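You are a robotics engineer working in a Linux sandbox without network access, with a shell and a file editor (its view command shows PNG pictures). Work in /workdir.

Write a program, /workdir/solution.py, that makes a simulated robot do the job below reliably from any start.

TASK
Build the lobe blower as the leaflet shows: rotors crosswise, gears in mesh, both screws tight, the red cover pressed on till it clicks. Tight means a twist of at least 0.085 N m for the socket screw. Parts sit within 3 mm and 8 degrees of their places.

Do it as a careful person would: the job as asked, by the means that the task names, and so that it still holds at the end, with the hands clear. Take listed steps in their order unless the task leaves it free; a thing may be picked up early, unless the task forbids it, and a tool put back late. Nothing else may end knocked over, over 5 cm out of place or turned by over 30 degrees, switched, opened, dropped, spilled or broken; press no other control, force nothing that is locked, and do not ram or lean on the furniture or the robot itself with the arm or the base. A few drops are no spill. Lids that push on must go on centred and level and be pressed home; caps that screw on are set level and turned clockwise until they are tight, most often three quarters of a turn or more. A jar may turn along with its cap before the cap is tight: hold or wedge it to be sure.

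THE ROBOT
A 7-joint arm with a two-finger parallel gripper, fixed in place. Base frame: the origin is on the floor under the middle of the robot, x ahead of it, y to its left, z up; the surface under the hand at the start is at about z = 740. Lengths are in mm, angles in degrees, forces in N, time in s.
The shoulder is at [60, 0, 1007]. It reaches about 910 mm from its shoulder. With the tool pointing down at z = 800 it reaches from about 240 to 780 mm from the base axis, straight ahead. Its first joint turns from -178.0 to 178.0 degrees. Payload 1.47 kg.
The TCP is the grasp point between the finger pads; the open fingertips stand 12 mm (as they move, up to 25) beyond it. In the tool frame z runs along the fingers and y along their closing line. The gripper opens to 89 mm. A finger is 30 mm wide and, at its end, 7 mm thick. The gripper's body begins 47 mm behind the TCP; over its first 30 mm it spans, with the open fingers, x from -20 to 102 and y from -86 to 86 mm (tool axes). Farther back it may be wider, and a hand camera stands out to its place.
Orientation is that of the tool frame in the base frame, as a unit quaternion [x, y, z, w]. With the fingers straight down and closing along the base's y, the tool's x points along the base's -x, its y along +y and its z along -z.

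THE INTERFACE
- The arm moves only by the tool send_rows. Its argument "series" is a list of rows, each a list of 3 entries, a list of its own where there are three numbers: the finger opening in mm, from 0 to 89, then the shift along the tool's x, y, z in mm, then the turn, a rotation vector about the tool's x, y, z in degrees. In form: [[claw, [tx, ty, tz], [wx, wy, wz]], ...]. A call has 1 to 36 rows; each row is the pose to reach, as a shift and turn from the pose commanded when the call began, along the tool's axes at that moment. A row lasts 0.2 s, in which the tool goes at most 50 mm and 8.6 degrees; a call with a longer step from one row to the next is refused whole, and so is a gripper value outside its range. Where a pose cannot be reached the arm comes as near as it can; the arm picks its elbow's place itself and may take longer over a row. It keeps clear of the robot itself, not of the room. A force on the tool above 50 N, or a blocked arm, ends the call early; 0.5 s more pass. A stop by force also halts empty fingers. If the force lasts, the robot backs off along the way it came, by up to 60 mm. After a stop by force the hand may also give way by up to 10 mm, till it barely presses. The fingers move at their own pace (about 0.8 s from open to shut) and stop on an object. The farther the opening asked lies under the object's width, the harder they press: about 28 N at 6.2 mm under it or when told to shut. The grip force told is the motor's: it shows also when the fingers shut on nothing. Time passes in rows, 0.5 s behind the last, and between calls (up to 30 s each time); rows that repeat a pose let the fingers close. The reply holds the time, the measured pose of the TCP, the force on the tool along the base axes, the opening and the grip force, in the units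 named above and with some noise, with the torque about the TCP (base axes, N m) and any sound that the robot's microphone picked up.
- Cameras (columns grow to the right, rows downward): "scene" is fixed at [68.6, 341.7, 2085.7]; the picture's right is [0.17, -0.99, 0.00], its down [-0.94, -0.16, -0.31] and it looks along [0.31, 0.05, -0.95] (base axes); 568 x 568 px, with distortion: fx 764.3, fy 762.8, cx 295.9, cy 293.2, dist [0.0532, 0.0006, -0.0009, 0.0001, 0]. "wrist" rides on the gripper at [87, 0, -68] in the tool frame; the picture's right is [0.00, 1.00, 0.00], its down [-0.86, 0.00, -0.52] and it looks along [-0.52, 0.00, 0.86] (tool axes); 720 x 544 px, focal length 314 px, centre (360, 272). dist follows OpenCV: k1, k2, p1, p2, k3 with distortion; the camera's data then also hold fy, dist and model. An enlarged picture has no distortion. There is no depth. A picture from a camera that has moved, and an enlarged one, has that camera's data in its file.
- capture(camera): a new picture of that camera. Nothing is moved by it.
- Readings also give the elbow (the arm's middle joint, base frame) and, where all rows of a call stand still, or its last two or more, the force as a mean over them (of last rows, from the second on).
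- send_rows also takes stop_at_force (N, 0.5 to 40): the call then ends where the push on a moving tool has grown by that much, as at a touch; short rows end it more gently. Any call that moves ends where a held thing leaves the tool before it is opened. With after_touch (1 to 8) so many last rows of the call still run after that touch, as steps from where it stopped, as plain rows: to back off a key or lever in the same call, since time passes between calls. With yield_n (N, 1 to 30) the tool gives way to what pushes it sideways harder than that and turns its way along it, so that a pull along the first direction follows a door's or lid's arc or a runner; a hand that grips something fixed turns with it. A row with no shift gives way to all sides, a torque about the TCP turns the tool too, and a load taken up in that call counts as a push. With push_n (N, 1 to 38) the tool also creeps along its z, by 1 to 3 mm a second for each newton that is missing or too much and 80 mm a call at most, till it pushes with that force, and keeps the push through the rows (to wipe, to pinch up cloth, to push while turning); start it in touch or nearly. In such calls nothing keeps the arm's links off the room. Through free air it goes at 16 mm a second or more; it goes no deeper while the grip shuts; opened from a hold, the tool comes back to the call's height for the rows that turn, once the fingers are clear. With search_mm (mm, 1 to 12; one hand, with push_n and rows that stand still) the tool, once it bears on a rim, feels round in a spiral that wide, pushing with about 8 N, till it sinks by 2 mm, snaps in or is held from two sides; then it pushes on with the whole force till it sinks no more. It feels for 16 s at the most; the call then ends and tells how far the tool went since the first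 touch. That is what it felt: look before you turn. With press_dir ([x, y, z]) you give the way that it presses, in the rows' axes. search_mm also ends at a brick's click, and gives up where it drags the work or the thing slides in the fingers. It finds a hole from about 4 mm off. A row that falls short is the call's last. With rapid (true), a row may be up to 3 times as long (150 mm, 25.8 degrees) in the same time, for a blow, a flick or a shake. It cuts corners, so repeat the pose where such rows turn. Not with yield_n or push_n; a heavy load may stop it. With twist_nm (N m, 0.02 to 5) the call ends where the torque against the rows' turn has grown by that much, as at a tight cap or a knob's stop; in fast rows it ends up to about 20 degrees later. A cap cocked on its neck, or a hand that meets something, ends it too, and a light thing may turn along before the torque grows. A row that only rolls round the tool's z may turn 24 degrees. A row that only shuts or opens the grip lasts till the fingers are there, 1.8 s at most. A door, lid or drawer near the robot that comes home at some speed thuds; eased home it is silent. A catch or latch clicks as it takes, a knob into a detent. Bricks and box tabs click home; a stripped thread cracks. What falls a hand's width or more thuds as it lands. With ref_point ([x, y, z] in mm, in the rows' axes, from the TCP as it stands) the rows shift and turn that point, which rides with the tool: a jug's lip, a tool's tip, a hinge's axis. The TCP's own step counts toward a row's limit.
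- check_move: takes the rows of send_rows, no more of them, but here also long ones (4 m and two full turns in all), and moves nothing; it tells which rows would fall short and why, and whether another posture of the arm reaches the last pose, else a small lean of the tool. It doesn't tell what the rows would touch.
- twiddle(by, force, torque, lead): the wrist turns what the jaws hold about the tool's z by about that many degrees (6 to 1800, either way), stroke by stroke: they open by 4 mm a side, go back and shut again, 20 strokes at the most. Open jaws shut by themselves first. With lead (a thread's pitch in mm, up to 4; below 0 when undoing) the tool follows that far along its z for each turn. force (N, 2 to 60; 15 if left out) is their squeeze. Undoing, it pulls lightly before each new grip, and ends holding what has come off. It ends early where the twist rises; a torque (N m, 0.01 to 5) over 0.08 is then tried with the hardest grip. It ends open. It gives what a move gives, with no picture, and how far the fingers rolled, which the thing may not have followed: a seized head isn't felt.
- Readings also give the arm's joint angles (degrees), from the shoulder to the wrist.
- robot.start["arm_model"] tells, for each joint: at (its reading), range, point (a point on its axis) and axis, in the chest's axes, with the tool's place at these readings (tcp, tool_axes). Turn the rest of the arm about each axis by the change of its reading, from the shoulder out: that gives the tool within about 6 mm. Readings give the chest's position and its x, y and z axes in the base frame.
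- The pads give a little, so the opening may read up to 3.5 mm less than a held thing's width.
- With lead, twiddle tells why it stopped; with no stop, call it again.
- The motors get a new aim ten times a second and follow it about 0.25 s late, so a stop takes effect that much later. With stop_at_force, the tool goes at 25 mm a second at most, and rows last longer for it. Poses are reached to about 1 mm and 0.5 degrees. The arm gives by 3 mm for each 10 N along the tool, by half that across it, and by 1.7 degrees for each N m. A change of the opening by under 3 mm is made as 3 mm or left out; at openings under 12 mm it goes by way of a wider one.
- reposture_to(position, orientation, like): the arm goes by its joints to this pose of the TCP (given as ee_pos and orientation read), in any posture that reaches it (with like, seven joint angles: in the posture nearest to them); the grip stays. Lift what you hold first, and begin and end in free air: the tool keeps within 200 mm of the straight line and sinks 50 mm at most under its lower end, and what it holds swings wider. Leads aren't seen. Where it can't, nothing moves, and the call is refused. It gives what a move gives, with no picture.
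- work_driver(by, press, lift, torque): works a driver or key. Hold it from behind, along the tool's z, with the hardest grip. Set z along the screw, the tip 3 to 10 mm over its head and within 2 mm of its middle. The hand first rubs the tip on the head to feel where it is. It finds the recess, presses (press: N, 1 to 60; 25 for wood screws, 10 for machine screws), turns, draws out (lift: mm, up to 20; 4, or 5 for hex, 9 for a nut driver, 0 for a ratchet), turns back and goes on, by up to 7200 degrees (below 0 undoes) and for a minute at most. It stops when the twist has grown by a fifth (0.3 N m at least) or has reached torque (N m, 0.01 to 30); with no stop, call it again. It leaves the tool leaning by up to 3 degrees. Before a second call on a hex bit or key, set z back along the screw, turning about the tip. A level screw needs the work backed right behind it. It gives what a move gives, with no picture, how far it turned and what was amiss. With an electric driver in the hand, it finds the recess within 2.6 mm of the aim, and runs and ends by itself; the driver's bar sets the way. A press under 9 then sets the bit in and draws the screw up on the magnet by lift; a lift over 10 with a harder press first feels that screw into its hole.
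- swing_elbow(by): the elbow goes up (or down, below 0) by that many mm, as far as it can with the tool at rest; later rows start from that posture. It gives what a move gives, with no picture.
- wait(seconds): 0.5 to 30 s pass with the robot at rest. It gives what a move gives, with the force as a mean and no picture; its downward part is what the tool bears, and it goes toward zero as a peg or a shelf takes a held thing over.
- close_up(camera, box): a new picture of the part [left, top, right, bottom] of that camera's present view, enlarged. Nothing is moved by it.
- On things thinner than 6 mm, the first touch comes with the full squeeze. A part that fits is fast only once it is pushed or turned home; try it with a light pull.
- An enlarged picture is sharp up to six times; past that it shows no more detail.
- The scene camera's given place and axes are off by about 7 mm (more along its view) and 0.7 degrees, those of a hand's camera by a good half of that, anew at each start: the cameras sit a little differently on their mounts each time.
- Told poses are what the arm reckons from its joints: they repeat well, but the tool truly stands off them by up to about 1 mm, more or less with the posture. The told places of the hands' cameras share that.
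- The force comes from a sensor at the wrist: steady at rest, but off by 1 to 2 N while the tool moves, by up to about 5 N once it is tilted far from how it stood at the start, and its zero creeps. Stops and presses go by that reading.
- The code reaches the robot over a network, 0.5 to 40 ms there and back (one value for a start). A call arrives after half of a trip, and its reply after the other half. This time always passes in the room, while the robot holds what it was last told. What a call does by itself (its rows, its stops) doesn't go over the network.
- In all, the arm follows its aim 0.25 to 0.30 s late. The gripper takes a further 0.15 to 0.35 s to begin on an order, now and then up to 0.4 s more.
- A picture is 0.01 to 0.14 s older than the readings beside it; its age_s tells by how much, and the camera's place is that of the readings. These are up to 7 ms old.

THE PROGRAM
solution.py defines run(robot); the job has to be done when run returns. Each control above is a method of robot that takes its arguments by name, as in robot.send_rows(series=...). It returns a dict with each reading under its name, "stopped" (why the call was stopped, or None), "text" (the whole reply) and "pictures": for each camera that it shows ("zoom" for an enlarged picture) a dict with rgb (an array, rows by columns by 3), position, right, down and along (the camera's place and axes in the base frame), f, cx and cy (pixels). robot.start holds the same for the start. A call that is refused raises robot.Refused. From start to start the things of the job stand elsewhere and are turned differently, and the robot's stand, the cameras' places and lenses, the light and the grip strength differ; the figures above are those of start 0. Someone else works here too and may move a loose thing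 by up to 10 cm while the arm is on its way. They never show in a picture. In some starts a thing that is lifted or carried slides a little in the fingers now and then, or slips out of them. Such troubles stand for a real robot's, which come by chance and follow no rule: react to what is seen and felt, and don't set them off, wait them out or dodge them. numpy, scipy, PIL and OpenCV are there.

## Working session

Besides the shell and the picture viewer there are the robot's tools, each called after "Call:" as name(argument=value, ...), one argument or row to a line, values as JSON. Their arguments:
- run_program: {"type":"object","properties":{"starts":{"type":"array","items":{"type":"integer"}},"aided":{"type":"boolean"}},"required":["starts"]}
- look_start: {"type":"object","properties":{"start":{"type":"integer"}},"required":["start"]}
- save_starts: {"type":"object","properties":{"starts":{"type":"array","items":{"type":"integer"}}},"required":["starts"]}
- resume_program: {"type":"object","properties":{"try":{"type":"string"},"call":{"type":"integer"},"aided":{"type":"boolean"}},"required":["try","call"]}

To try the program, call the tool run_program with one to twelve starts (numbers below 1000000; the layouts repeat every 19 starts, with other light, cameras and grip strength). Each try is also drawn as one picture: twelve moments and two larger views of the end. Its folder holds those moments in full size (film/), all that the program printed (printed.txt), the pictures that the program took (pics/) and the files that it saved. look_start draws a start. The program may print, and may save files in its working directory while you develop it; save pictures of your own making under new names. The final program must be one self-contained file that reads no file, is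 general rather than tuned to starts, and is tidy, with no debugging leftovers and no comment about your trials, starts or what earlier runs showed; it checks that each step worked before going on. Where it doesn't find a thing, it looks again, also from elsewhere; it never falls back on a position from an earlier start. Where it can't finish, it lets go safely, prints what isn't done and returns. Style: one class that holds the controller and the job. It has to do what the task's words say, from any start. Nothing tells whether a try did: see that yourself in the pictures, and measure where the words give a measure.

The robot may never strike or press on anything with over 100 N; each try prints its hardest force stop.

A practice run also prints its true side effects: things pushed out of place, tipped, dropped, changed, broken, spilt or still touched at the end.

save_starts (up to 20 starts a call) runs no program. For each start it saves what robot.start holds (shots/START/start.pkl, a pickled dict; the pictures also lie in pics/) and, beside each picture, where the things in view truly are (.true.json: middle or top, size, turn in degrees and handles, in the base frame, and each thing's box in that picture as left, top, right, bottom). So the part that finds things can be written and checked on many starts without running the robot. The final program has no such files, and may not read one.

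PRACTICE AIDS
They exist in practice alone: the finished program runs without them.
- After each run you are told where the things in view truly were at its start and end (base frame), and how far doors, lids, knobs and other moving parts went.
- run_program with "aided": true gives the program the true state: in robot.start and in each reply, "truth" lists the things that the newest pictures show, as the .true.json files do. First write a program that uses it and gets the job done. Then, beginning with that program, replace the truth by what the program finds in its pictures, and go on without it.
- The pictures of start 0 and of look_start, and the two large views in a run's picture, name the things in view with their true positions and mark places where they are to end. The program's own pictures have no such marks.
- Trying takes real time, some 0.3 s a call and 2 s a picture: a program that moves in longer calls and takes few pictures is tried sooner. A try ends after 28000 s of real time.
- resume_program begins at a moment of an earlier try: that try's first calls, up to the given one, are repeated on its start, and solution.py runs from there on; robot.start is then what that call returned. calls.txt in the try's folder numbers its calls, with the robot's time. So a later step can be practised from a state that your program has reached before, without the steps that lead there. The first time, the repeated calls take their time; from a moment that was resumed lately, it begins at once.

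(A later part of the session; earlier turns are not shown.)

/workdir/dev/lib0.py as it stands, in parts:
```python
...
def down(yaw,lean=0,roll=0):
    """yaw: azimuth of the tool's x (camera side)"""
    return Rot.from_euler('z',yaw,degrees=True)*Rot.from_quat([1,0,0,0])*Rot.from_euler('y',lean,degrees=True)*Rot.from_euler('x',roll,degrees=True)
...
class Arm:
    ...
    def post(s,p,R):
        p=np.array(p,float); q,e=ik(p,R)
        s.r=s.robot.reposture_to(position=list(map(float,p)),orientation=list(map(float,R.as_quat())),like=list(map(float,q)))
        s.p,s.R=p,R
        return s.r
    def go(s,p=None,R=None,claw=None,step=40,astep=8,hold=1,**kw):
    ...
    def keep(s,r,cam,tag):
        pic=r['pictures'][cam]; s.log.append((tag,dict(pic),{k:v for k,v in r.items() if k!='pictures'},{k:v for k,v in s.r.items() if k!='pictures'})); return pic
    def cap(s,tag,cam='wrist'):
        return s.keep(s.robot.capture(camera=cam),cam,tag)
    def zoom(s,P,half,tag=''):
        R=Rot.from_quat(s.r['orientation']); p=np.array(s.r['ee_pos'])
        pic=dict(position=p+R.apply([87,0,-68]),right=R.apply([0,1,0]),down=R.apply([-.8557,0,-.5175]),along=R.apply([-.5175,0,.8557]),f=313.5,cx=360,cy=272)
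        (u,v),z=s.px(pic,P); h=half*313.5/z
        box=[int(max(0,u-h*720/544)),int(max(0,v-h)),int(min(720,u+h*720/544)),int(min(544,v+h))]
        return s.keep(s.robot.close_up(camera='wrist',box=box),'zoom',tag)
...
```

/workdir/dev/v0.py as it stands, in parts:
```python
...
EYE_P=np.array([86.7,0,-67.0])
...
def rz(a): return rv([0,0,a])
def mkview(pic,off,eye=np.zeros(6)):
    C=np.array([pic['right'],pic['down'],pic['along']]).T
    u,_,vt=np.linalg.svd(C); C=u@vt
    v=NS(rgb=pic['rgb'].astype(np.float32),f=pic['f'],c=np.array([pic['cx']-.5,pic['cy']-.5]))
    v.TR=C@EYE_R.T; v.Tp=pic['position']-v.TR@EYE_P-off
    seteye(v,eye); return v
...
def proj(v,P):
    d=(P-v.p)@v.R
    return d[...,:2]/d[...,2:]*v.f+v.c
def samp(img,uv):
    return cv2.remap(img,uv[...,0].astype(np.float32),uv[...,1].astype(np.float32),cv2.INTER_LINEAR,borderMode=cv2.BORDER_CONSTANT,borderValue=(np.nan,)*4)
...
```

Call:
run_program(
  starts=[5],
  aided=true,
)

```text
start 5: the program ran to its end; ended at 30 s after 18 calls; force stops 0; side effects: none; picture: runs/006_start5/film.png
truly, at the start (base frame, mm): blower base plate middle [457.0, 210.0, 752.0], turned 26.0 degrees; rotor casing middle [264.0, 379.0, 758.0], turned 28.0 degrees; head plate middle [671.0, -82.0, 749.0], turned 43.0 degrees; sealed bearing middle [324.0, 614.0, 747.0], turned -56.0 degrees; sealed bearing middle [374.0, 352.0, 747.0], turned 28.0 degrees; dowel pin middle [304.0, 502.0, 781.0], turned -45.0 degrees; lobe rotor middle [378.0, 511.0, 785.0], turned -101.0 degrees; timing gear middle [522.0, 30.0, 748.0], turned -178.0 degrees; sealed bearing middle [194.0, 303.0, 747.0], turned -169.0 degrees; sealed bearing middle [122.0, 464.0, 747.0], turned 66.0 degrees;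 dowel pin middle [332.0, 474.0, 781.0], turned -45.0 degrees; lobe rotor middle [313.0, 263.0, 785.0], turned 164.0 degrees; timing gear middle [566.0, 118.0, 748.0], turned -154.0 degrees; socket screw middle [633.0, 187.0, 775.0], turned -45.0 degrees; socket screw middle [661.0, 159.0, 775.0], turned -45.0 degrees; gear cover middle [333.0, 112.0, 759.0], turned 117.0 degrees
truly, at the end (base frame, mm): blower base plate middle [457.0, 210.0, 752.0], turned 26.0 degrees; rotor casing middle [264.0, 379.0, 758.0], turned 28.0 degrees; head plate middle [671.0, -82.0, 749.0], turned 43.0 degrees; sealed bearing middle [324.0, 614.0, 747.0], turned -56.0 degrees; sealed bearing middle [374.0, 352.0, 747.0], turned 28.0 degrees; dowel pin middle [304.0, 502.0, 781.0], turned -45.0 degrees; lobe rotor middle [378.0, 511.0, 785.0], turned -101.0 degrees; timing gear middle [522.0, 30.0, 748.0], turned -178.0 degrees; sealed bearing middle [194.0, 303.0, 747.0], turned -169.0 degrees; sealed bearing middle [122.0, 464.0, 747.0], turned 66.0 degrees; dowel pin middle [332.0, 474.0, 781.0], turned -45.0 degrees; lobe rotor middle [313.0, 263.0, 785.0], turned 164.0 degrees; timing gear middle [566.0, 118.0, 748.0], turned -154.0 degrees; socket screw middle [633.0, 187.0, 775.0], turned -45.0 degrees; socket screw middle [661.0, 159.0, 775.0], turned -45.0 degrees; gear cover middle [333.0, 112.0, 759.0], turned 117.0 degrees
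g t 19.3 p [466.5, 119.8, 1230.0] err [-0.315 -0.473  0.006] [-0.11  -0.076  0.055] F [-3.1, -6.3, -0.9] [-0.25, 0.03, 0.77] op 88.8 0.1 q [5.3, -49.4, 11.1, 153.2, -175.9, 31.8, -157.6] None 
g t 21.5 p [466.5, 119.8, 1230.0] err [-0.315 -0.473  0.006] [-0.11  -0.076  0.055] F [-3.4, -6.3, -0.9] [-0.24, 0.03, 0.76] op 58.0 0.1 q [5.3, -49.4, 11.1, 153.2, -175.9, 31.8, -157.6] None 
g t 23.7 p [466.5, 119.9, 1230.0] err [-0.315 -0.373  0.006] [-0.11  -0.076  0.055] F [-3.4, -6.1, -1.1] [-0.23, 0.02, 0.74] op 22.1 0.0 q [5.3, -49.4, 11.1, 153.2, -175.9, 31.8, -157.6] None 
g t 25.7 p [466.5, 119.8, 1230.0] err [-0.315 -0.473  0.006] [-0.11  -0.076  0.055] F [-3.4, -6.2, -0.7] [-0.25, 0.06, 0.75] op 8.0 0.0 q [5.3, -49.4, 11.1, 153.2, -175.9, 31.8, -157.6] None 
g t 29.7 p [466.8, 120.2, 1229.8] err [-0.015 -0.073 -0.194] [ 0.079 -0.09  -0.063] F [-3.0, -6.7, -1.1] [-0.27, 0.0, 0.82] op 22.1 0.0 q [34.6, -50.4, -14.6, 154.4, -165.9, 35.6, -98.1] None
```

View /workdir/pics/m1.png

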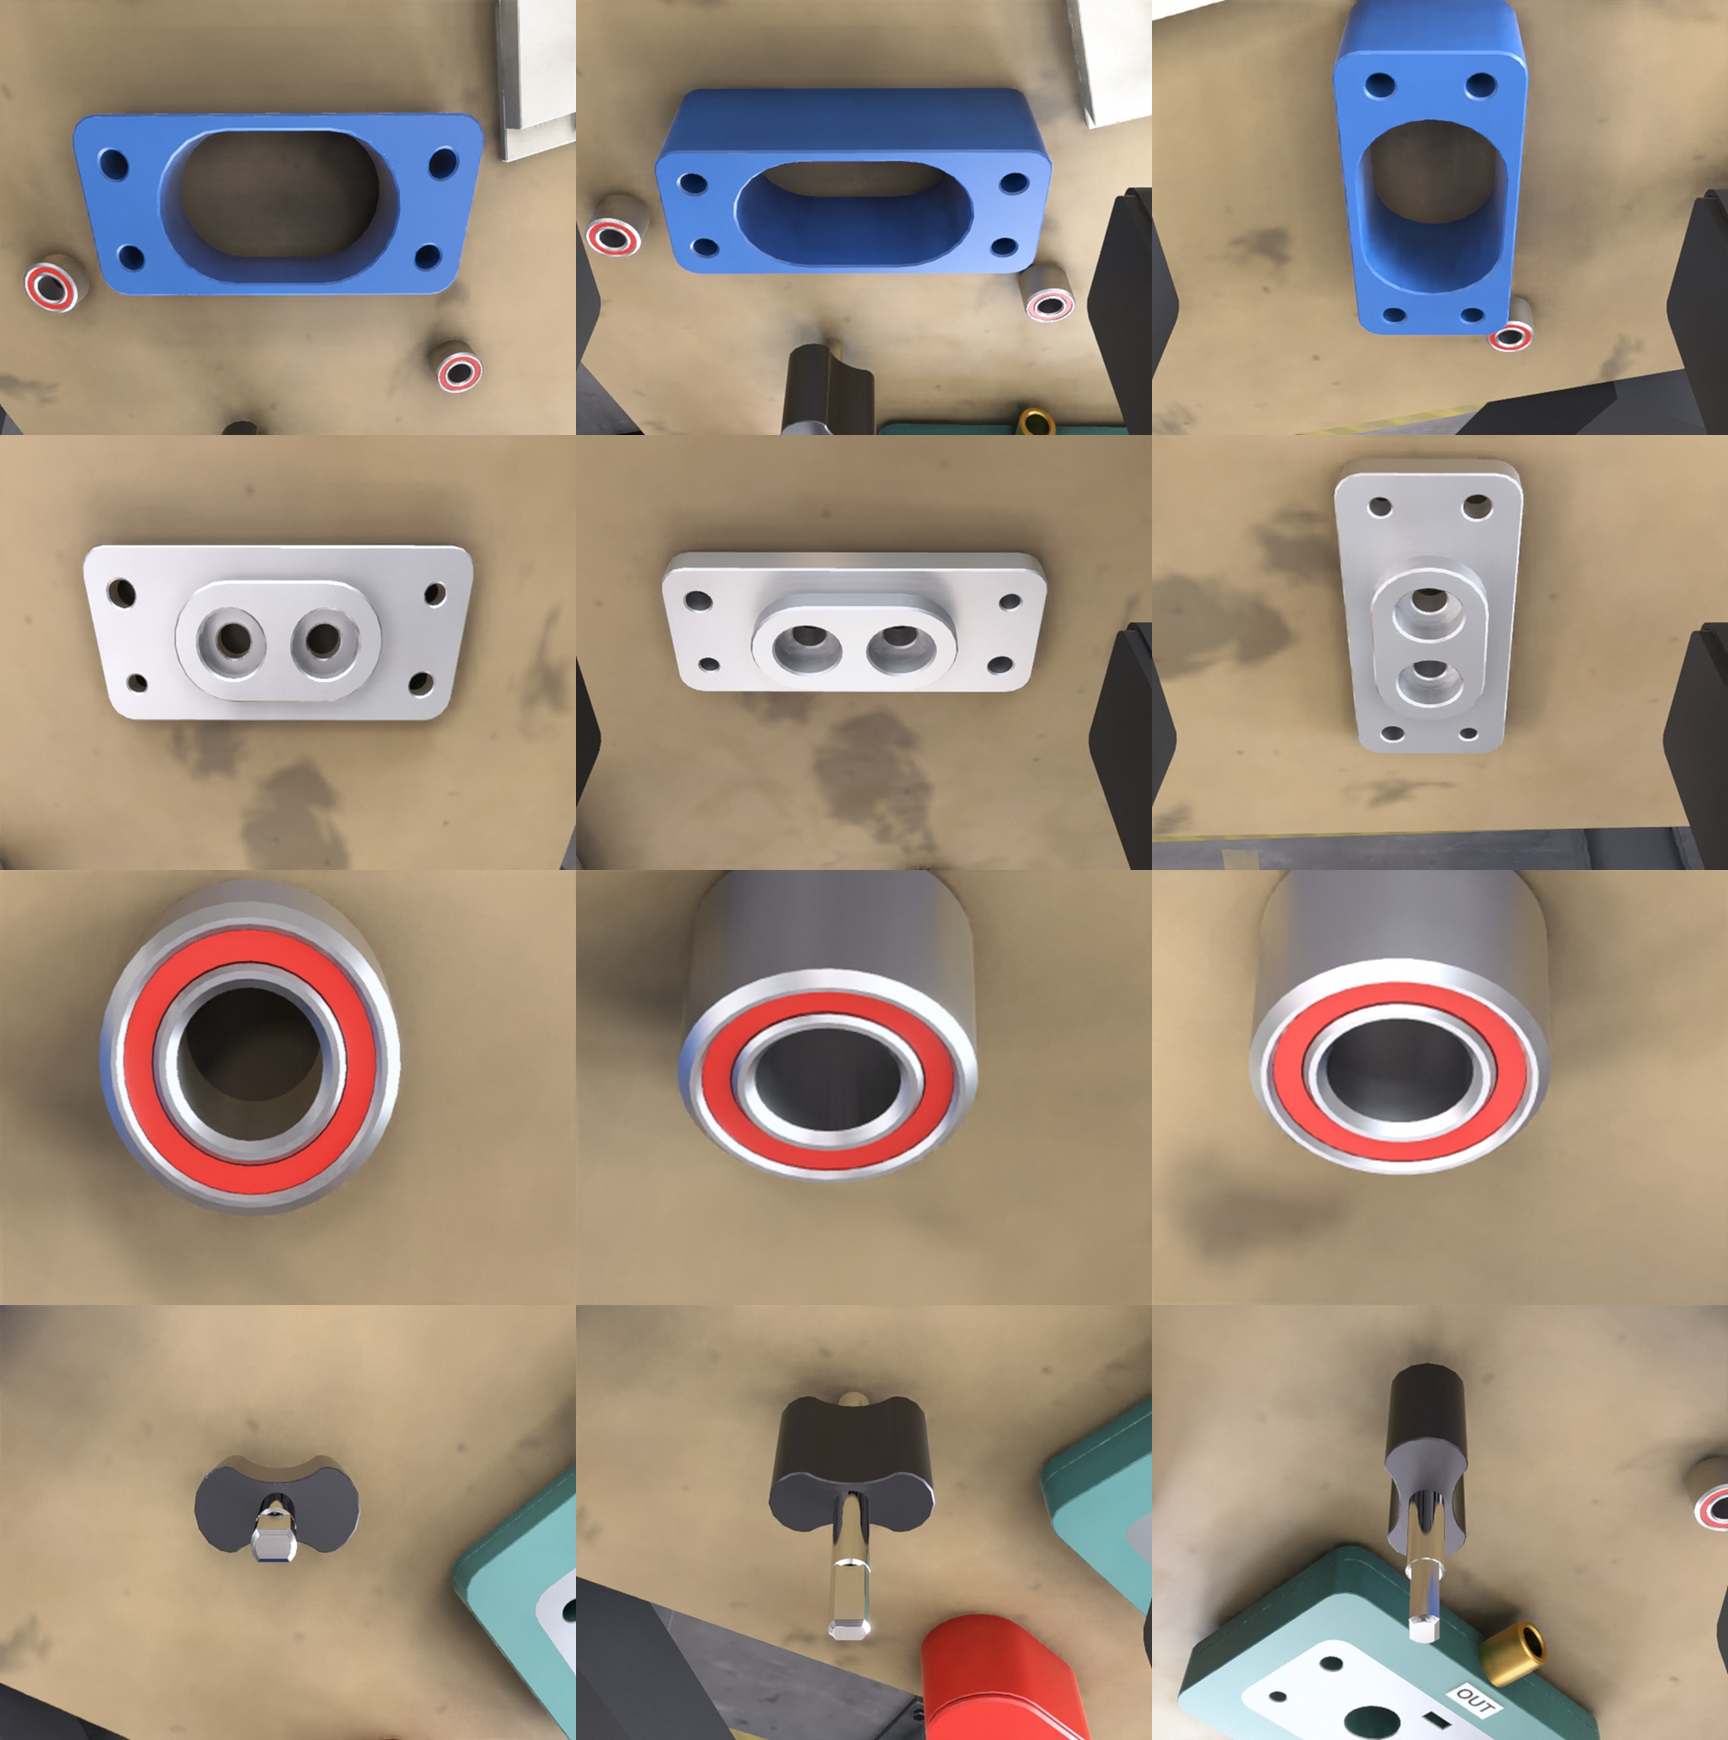

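View /workdir/pics/m2.png

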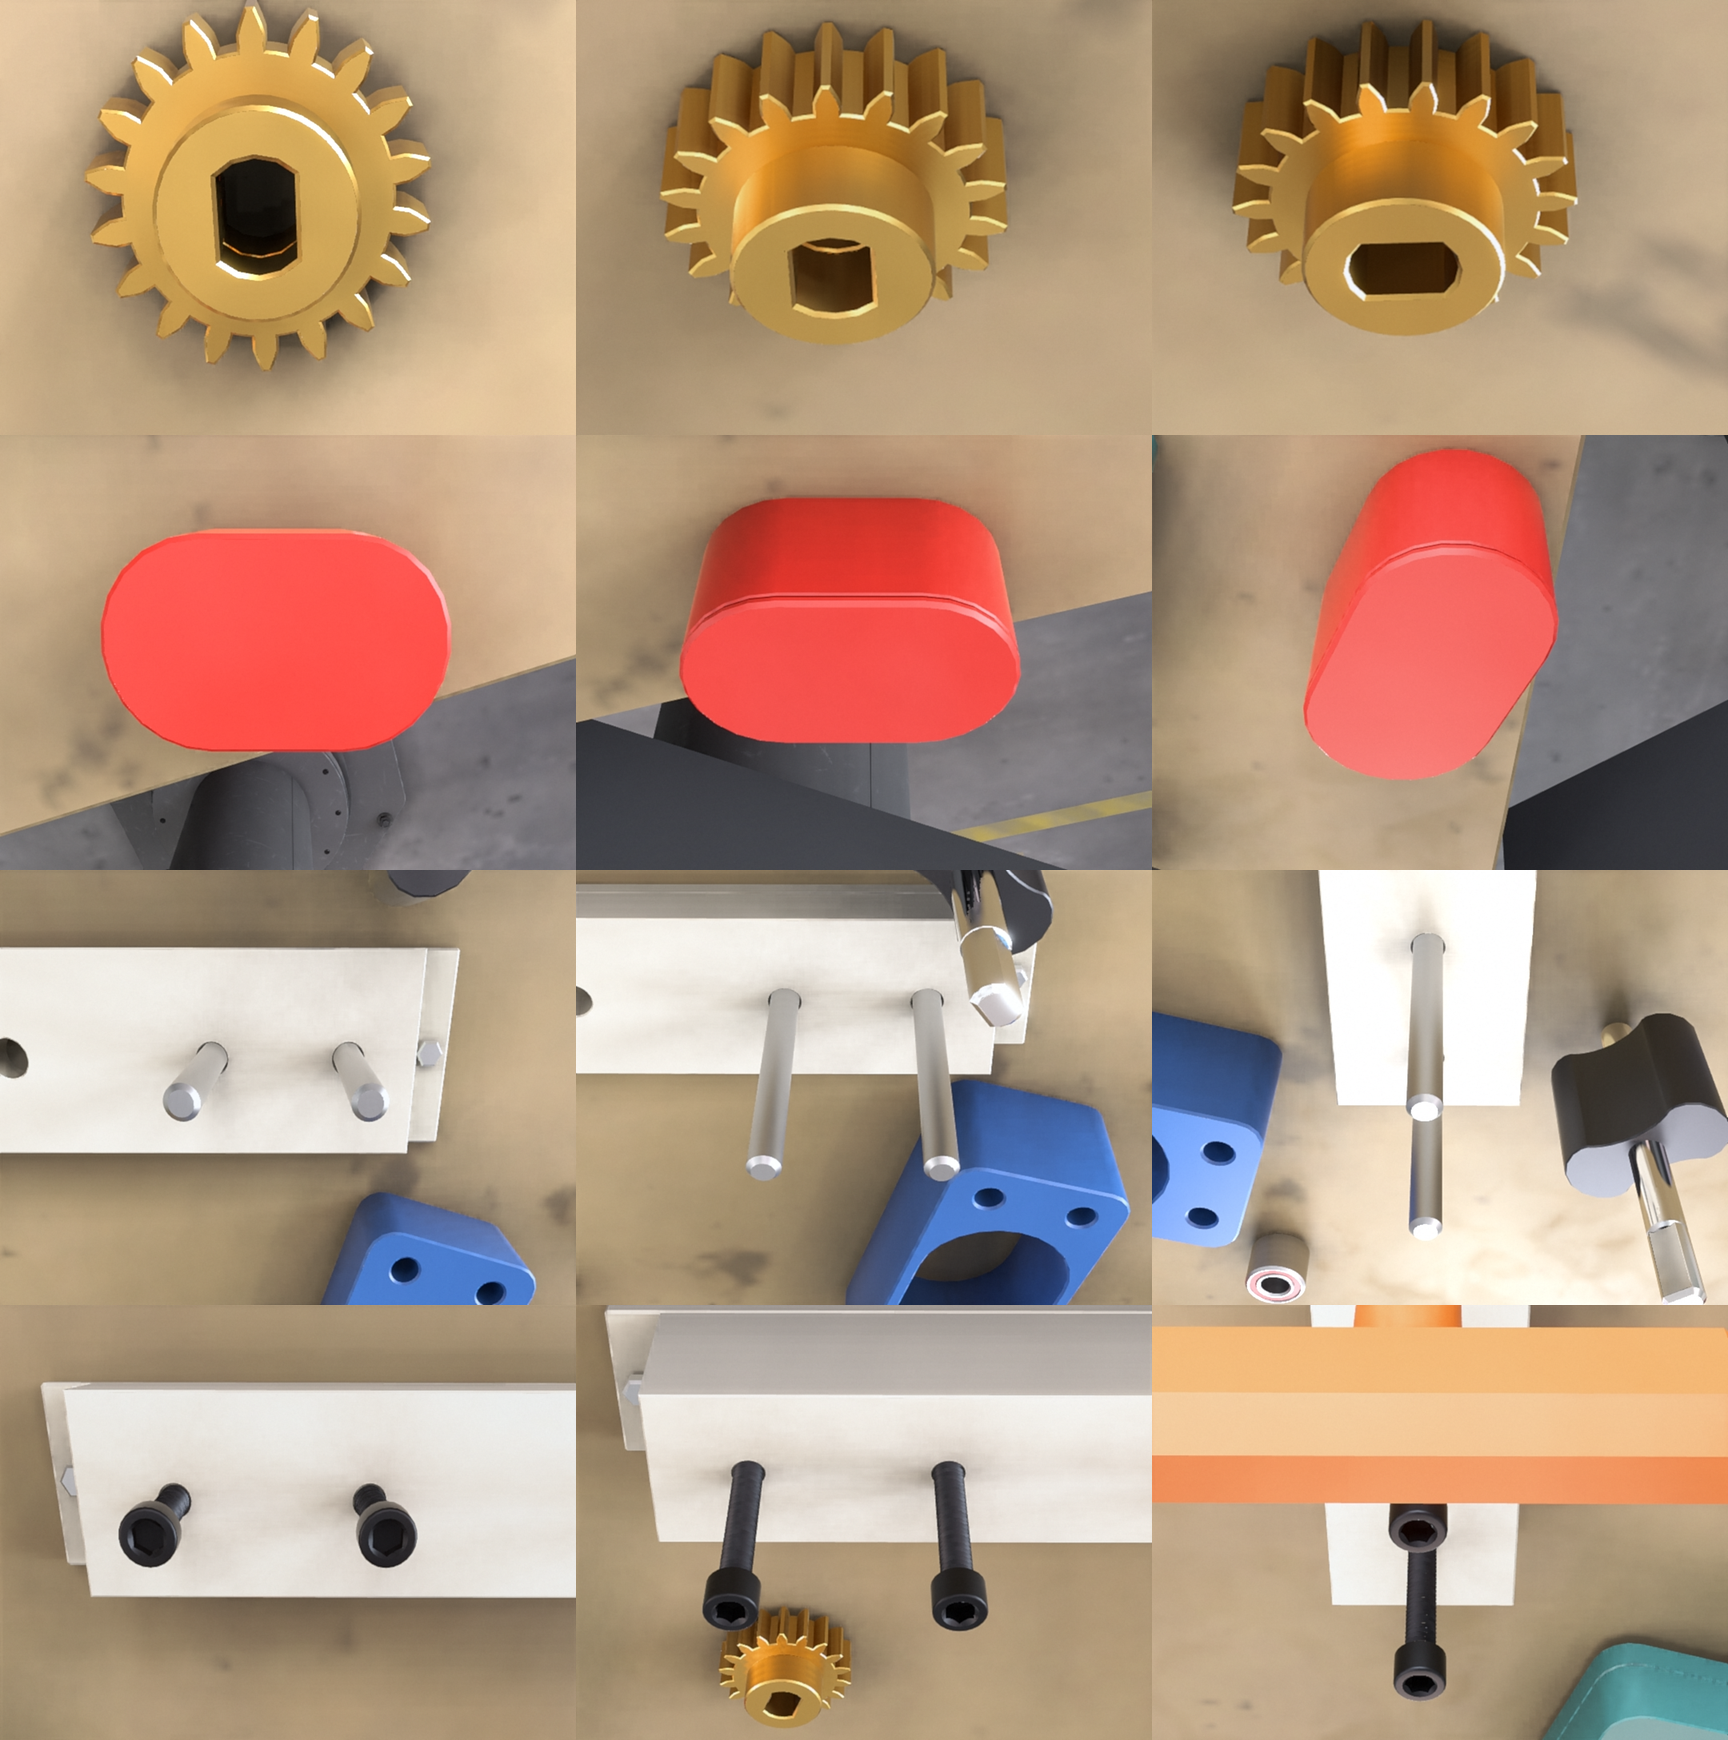

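```bash
cd /workdir && cat > dev/meas.py <<'E'
import sys,glob,json; sys.path.insert(0,'dev')
from v0 import *
import v0
v0.EYE_P[:]=[86.524,0.043,-67.896]; off=np.array([-0.31,1.466,-0.975]); eye=np.array([-1.596,3.733,2.143,0.078,-0.166,-0.053])
def load(f,e=eye):
    d=json.load(open(f[:-4]+'.json')); d={k:np.array(v) if isinstance(v,list) else v for k,v in d.items()}; d['rgb']=cv2.imread(f)[...,::-1]
    return mkview(d,off,e),d
V=[load(f)[0] for f in sorted(glob.glob('runs/005_start5/pics/*zoom.png'))]
def plane(v,c,ex,ey,xr,yr,res,grid=5):
    x=np.arange(xr[0],xr[1],res);y=np.arange(yr[1],yr[0],-res); X,Y=np.meshgrid(x,y)
    P=np.array(c)+X[...,None]*ex+Y[...,None]*ey
    im=np.nan_to_num(samp(v.rgb,proj(v,P))).clip(0,255).astype(np.uint8).copy(); ov=im.copy()
    for g in np.arange(np.ceil(xr[0]/grid)*grid,xr[1],grid):
        i=int(round((g-xr[0])/res)); cv2.line(ov,(i,0),(i,9999),(0,255,0),1); cv2.putText(im,f'{g:g}',(i,10),0,.35,(0,255,255))
    for g in np.arange(np.ceil(yr[0]/grid)*grid,yr[1],grid):
        i=int(round((yr[1]-g)/res)); cv2.line(ov,(0,i),(9999,i),(0,255,0),1); cv2.putText(im,f'{g:g}',(0,i),0,.35,(0,255,255))
    return cv2.addWeighted(im,.75,ov,.25,0)
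def top(v,c,yaw,h,res,grid=5): R=rz(yaw); return plane(v,c,R[:,0],R[:,1],(-h[0],h[0]),(-h[1],h[1]),res,grid)
def side(v,c,h,zr,res,grid=5):
    d=np.array([c[0],c[1],0])-v.p; d[2]=0; d/=np.linalg.norm(d)
    return plane(v,[c[0],c[1],740],np.cross(d,[0,0,1]),np.array([0,0,1.]),(-h,h),zr,res,grid)
def save(rows,fn='pics/m1.png'):
    R=[]
    for r in rows:
        h=max(i.shape[0] for i in r); R.append(np.hstack([np.pad(i,((0,h-i.shape[0]),(0,4),(0,0))) for i in r]))
    w=max(r.shape[1] for r in R); cv2.imwrite(fn,np.vstack([np.pad(r,((0,4),(0,w-r.shape[1]),(0,0))) for r in R])[...,::-1])
if __name__=='__main__':
    save([[top(V[0],[264,379,777],28,(68,32),.16),top(V[1],[264,379,777],28,(68,32),.16)],
          [top(V[3],[671,-82,758],43,(42,24),.1),top(V[4],[671,-82,758],43,(42,24),.1)],
          [top(V[3],[671,-82,748],43,(68,32),.16),top(V[4],[671,-82,748],43,(68,32),.16)]])
    save([[top(V[9],[313,263,787],164,(27,15),.1),top(V[10],[313,263,787],164,(27,15),.1),top(V[9],[313,263,831],164,(10,10),.05,1)],
       [side(V[10],[313,263],27,(-8,100),.13),side(V[11],[313,263],20,(-8,100),.13),side(V[19],[304,502],12,(0,90),.11),side(V[22],[633,187],12,(0,90),.11),side(V[13],[522,30],20,(-15,35),.07)]],'pics/m2.png')
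E
python3 dev/meas.py
```

```text
(no output)
```

View /workdir/pics/m1.png

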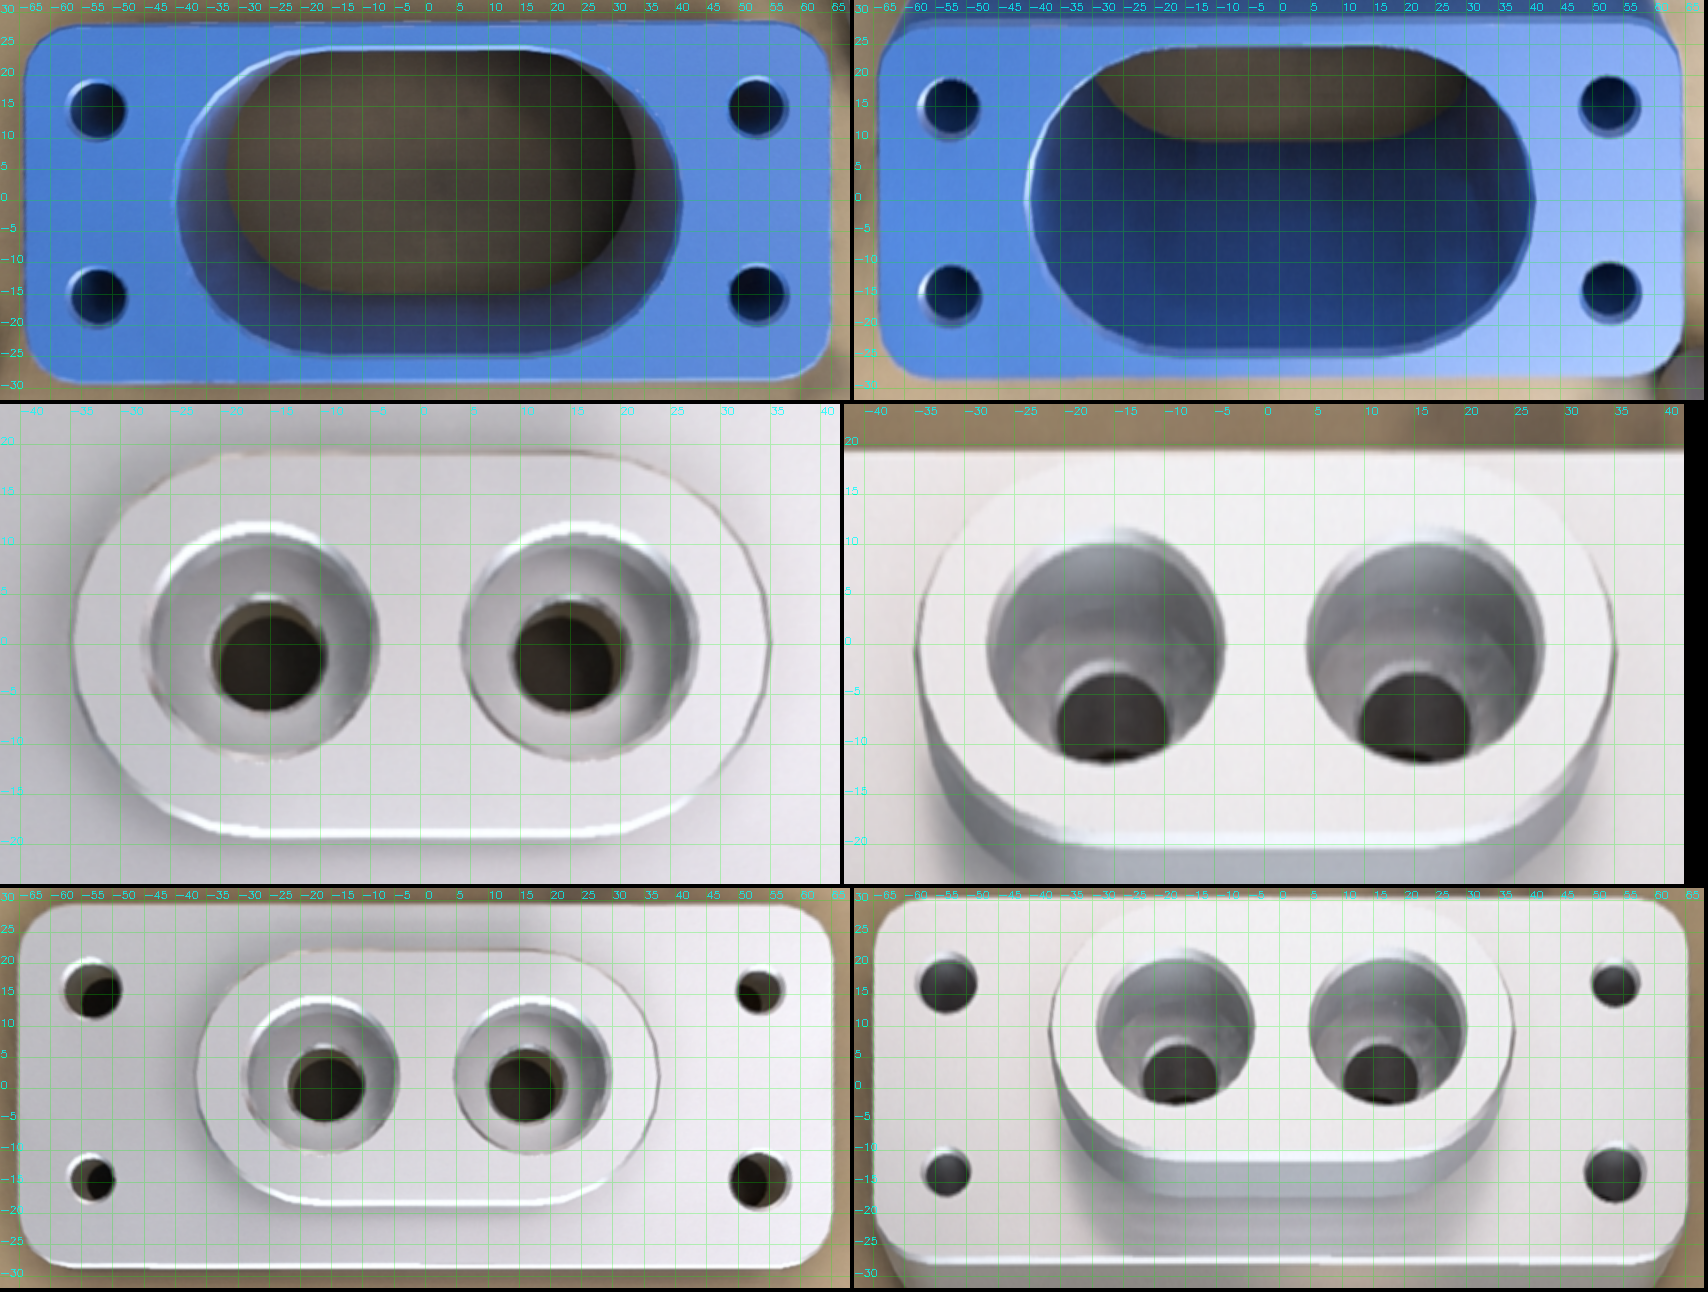

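View /workdir/pics/m2.png

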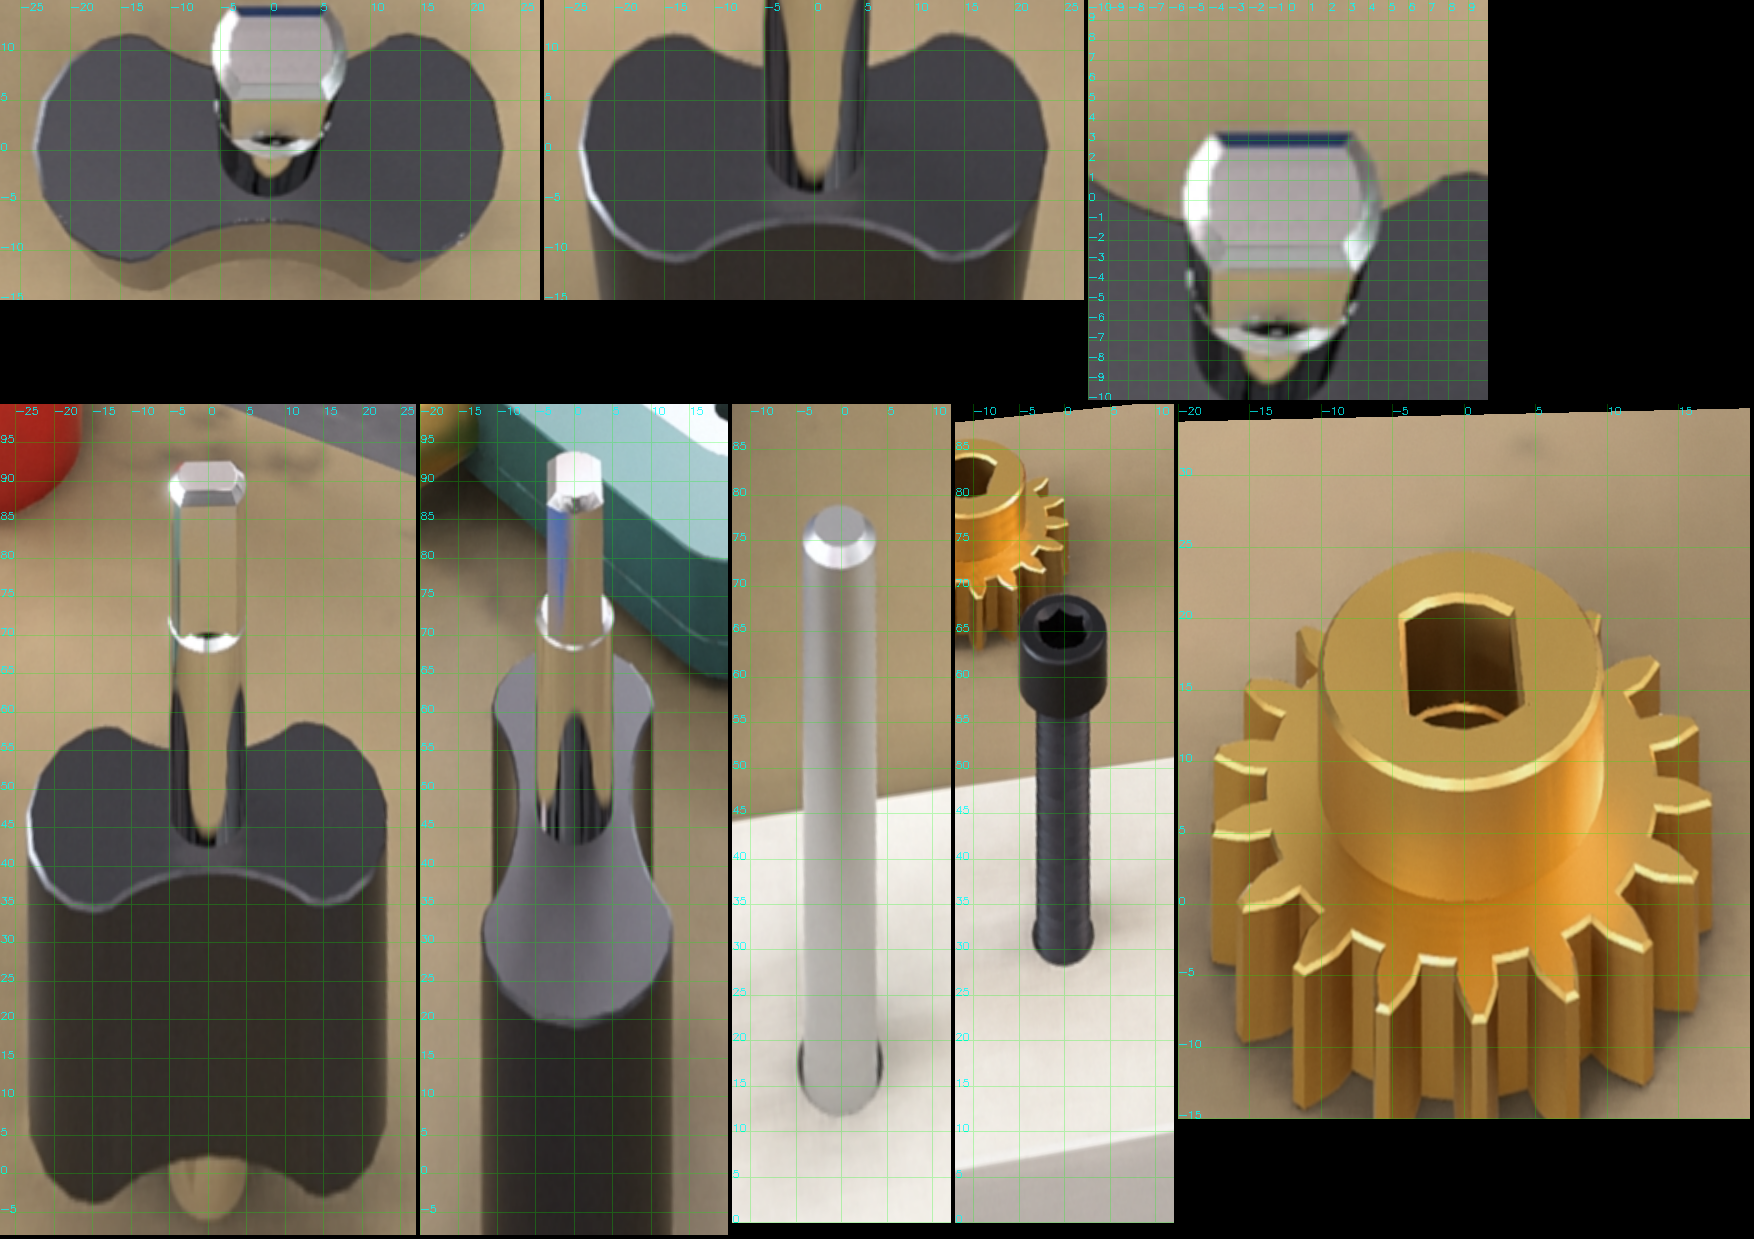

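```bash
cd /workdir && cat > dev/meas2.py <<'E'
import sys; sys.path.insert(0,'dev')
from meas import *
L=pickle.load(open('runs/006_start5/log.pkl','rb'))
row=[]
for tag,w,r,r0 in L:
    if tag.startswith('scene'):
        v=NS(rgb=w['rgb'].astype(np.float32),f=w['f'],c=np.array([w['cx']-.5,w['cy']-.5]),p=w['position'],R=np.array([w['right'],w['down'],w['along']]).T)
        R=Rot.from_quat(r0['orientation']).as_matrix()
        if tag.startswith('scene0'): row.append(plane(v,np.array(r0['ee_pos'])+R[:,0]*12,R[:,1],R[:,2],(-100,100),(-170,45),.36,10))
        else: row.append(plane(v,r0['ee_pos'],R[:,0],R[:,2],(-70,130),(-170,45),.36,10))
K=[mkview(w,off,eye) for tag,w,r,r0 in L if tag=='key']
save([row[:3],row[3:]+[side(K[0],[704,116],60,(0,170),.3,10)]])
save([[top(V[12],[522,30,749],-178,(19,19),.07,2),top(V[12],[522,30,757],-178,(12,12),.045,1),top(V[6],[374,352,755],0,(12,12),.045,1)],[top(V[15],[333,112,778],117,(42,26),.1),top(V[16],[333,112,778],117,(42,26),.1)]],'pics/m2.png')
E
python3 dev/meas2.py
```

```text
(no output)
```

View /workdir/pics/m1.png

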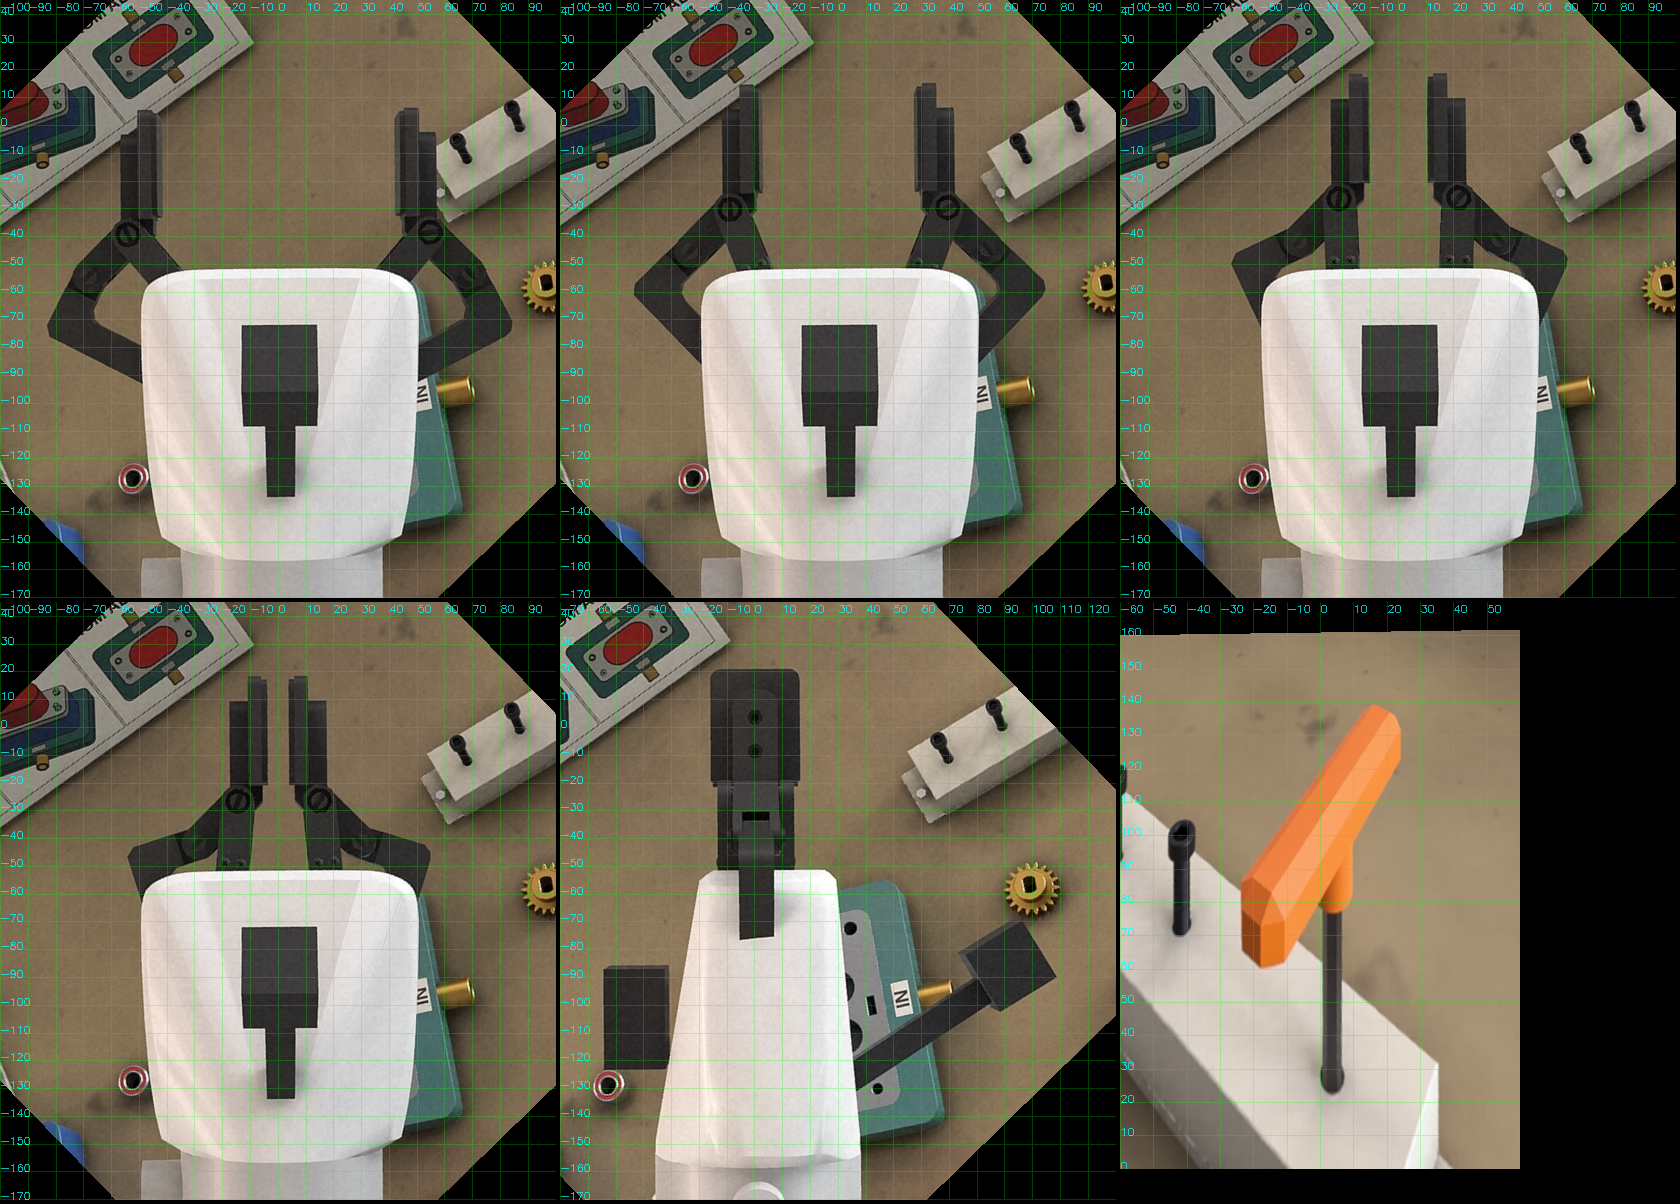

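View /workdir/pics/m2.png

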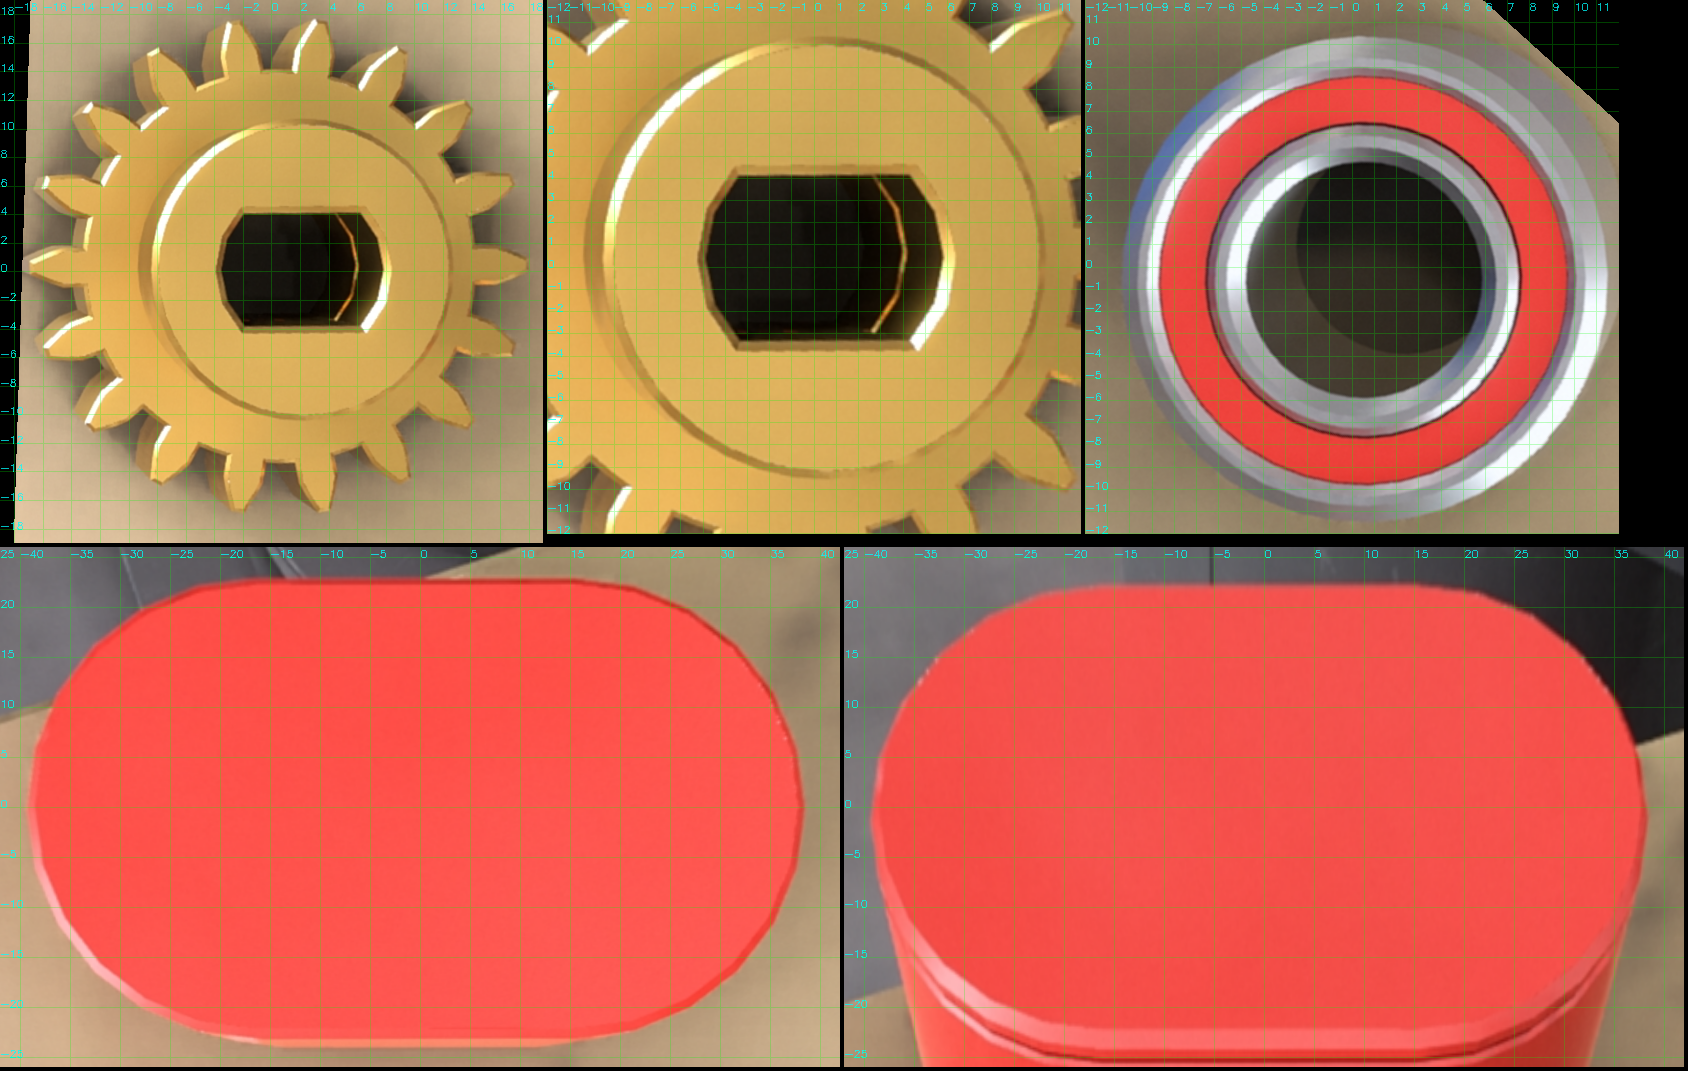

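```bash
cd /workdir && cat > dev/e5.py <<'E'
import json
def run(robot):
    a=Arm(robot)
    s=robot.start['pictures']['scene']; P=s['position']+s['along']*(740-s['position'][2])/s['along'][2]
    az0=np.degrees(np.arctan2(P[1],P[0]-60)); print('aim',P,az0)
    json.dump(robot.start['truth'],open('truth.json','w'))
    st={k:v for k,v in robot.start.items() if k not in('pictures',)}; a.log.append(('start',dict(robot.start['pictures']['wrist']),st,st))
    for k in range(7):
        az=az0-62+25*k; u=np.array([np.cos(np.radians(az)),np.sin(np.radians(az)),0])
        a.post(np.array([60,0,1080])+500*u,down(az+90)); a.cap('sv')
        for box in([0,0,420,317],[300,0,720,317]): a.keep(robot.close_up(camera='wrist',box=box),'zoom','svz')
    if abs(P[0]-502)<8:
        a.post([420,190,900],down(28))
        for d in [[.1,0,0]]*12+[[-.1,0,0]]*12+[[0,.25,0]]*8+[[0,0,-1]]*8:
            a.go(a.p+d); r=a.r; print(d,np.array(r['ee_pos'])-a.p,r['joint angles'])
    a.save()
E
cat dev/lib0.py dev/e5.py > solution.py
```

```text
(no output)
```

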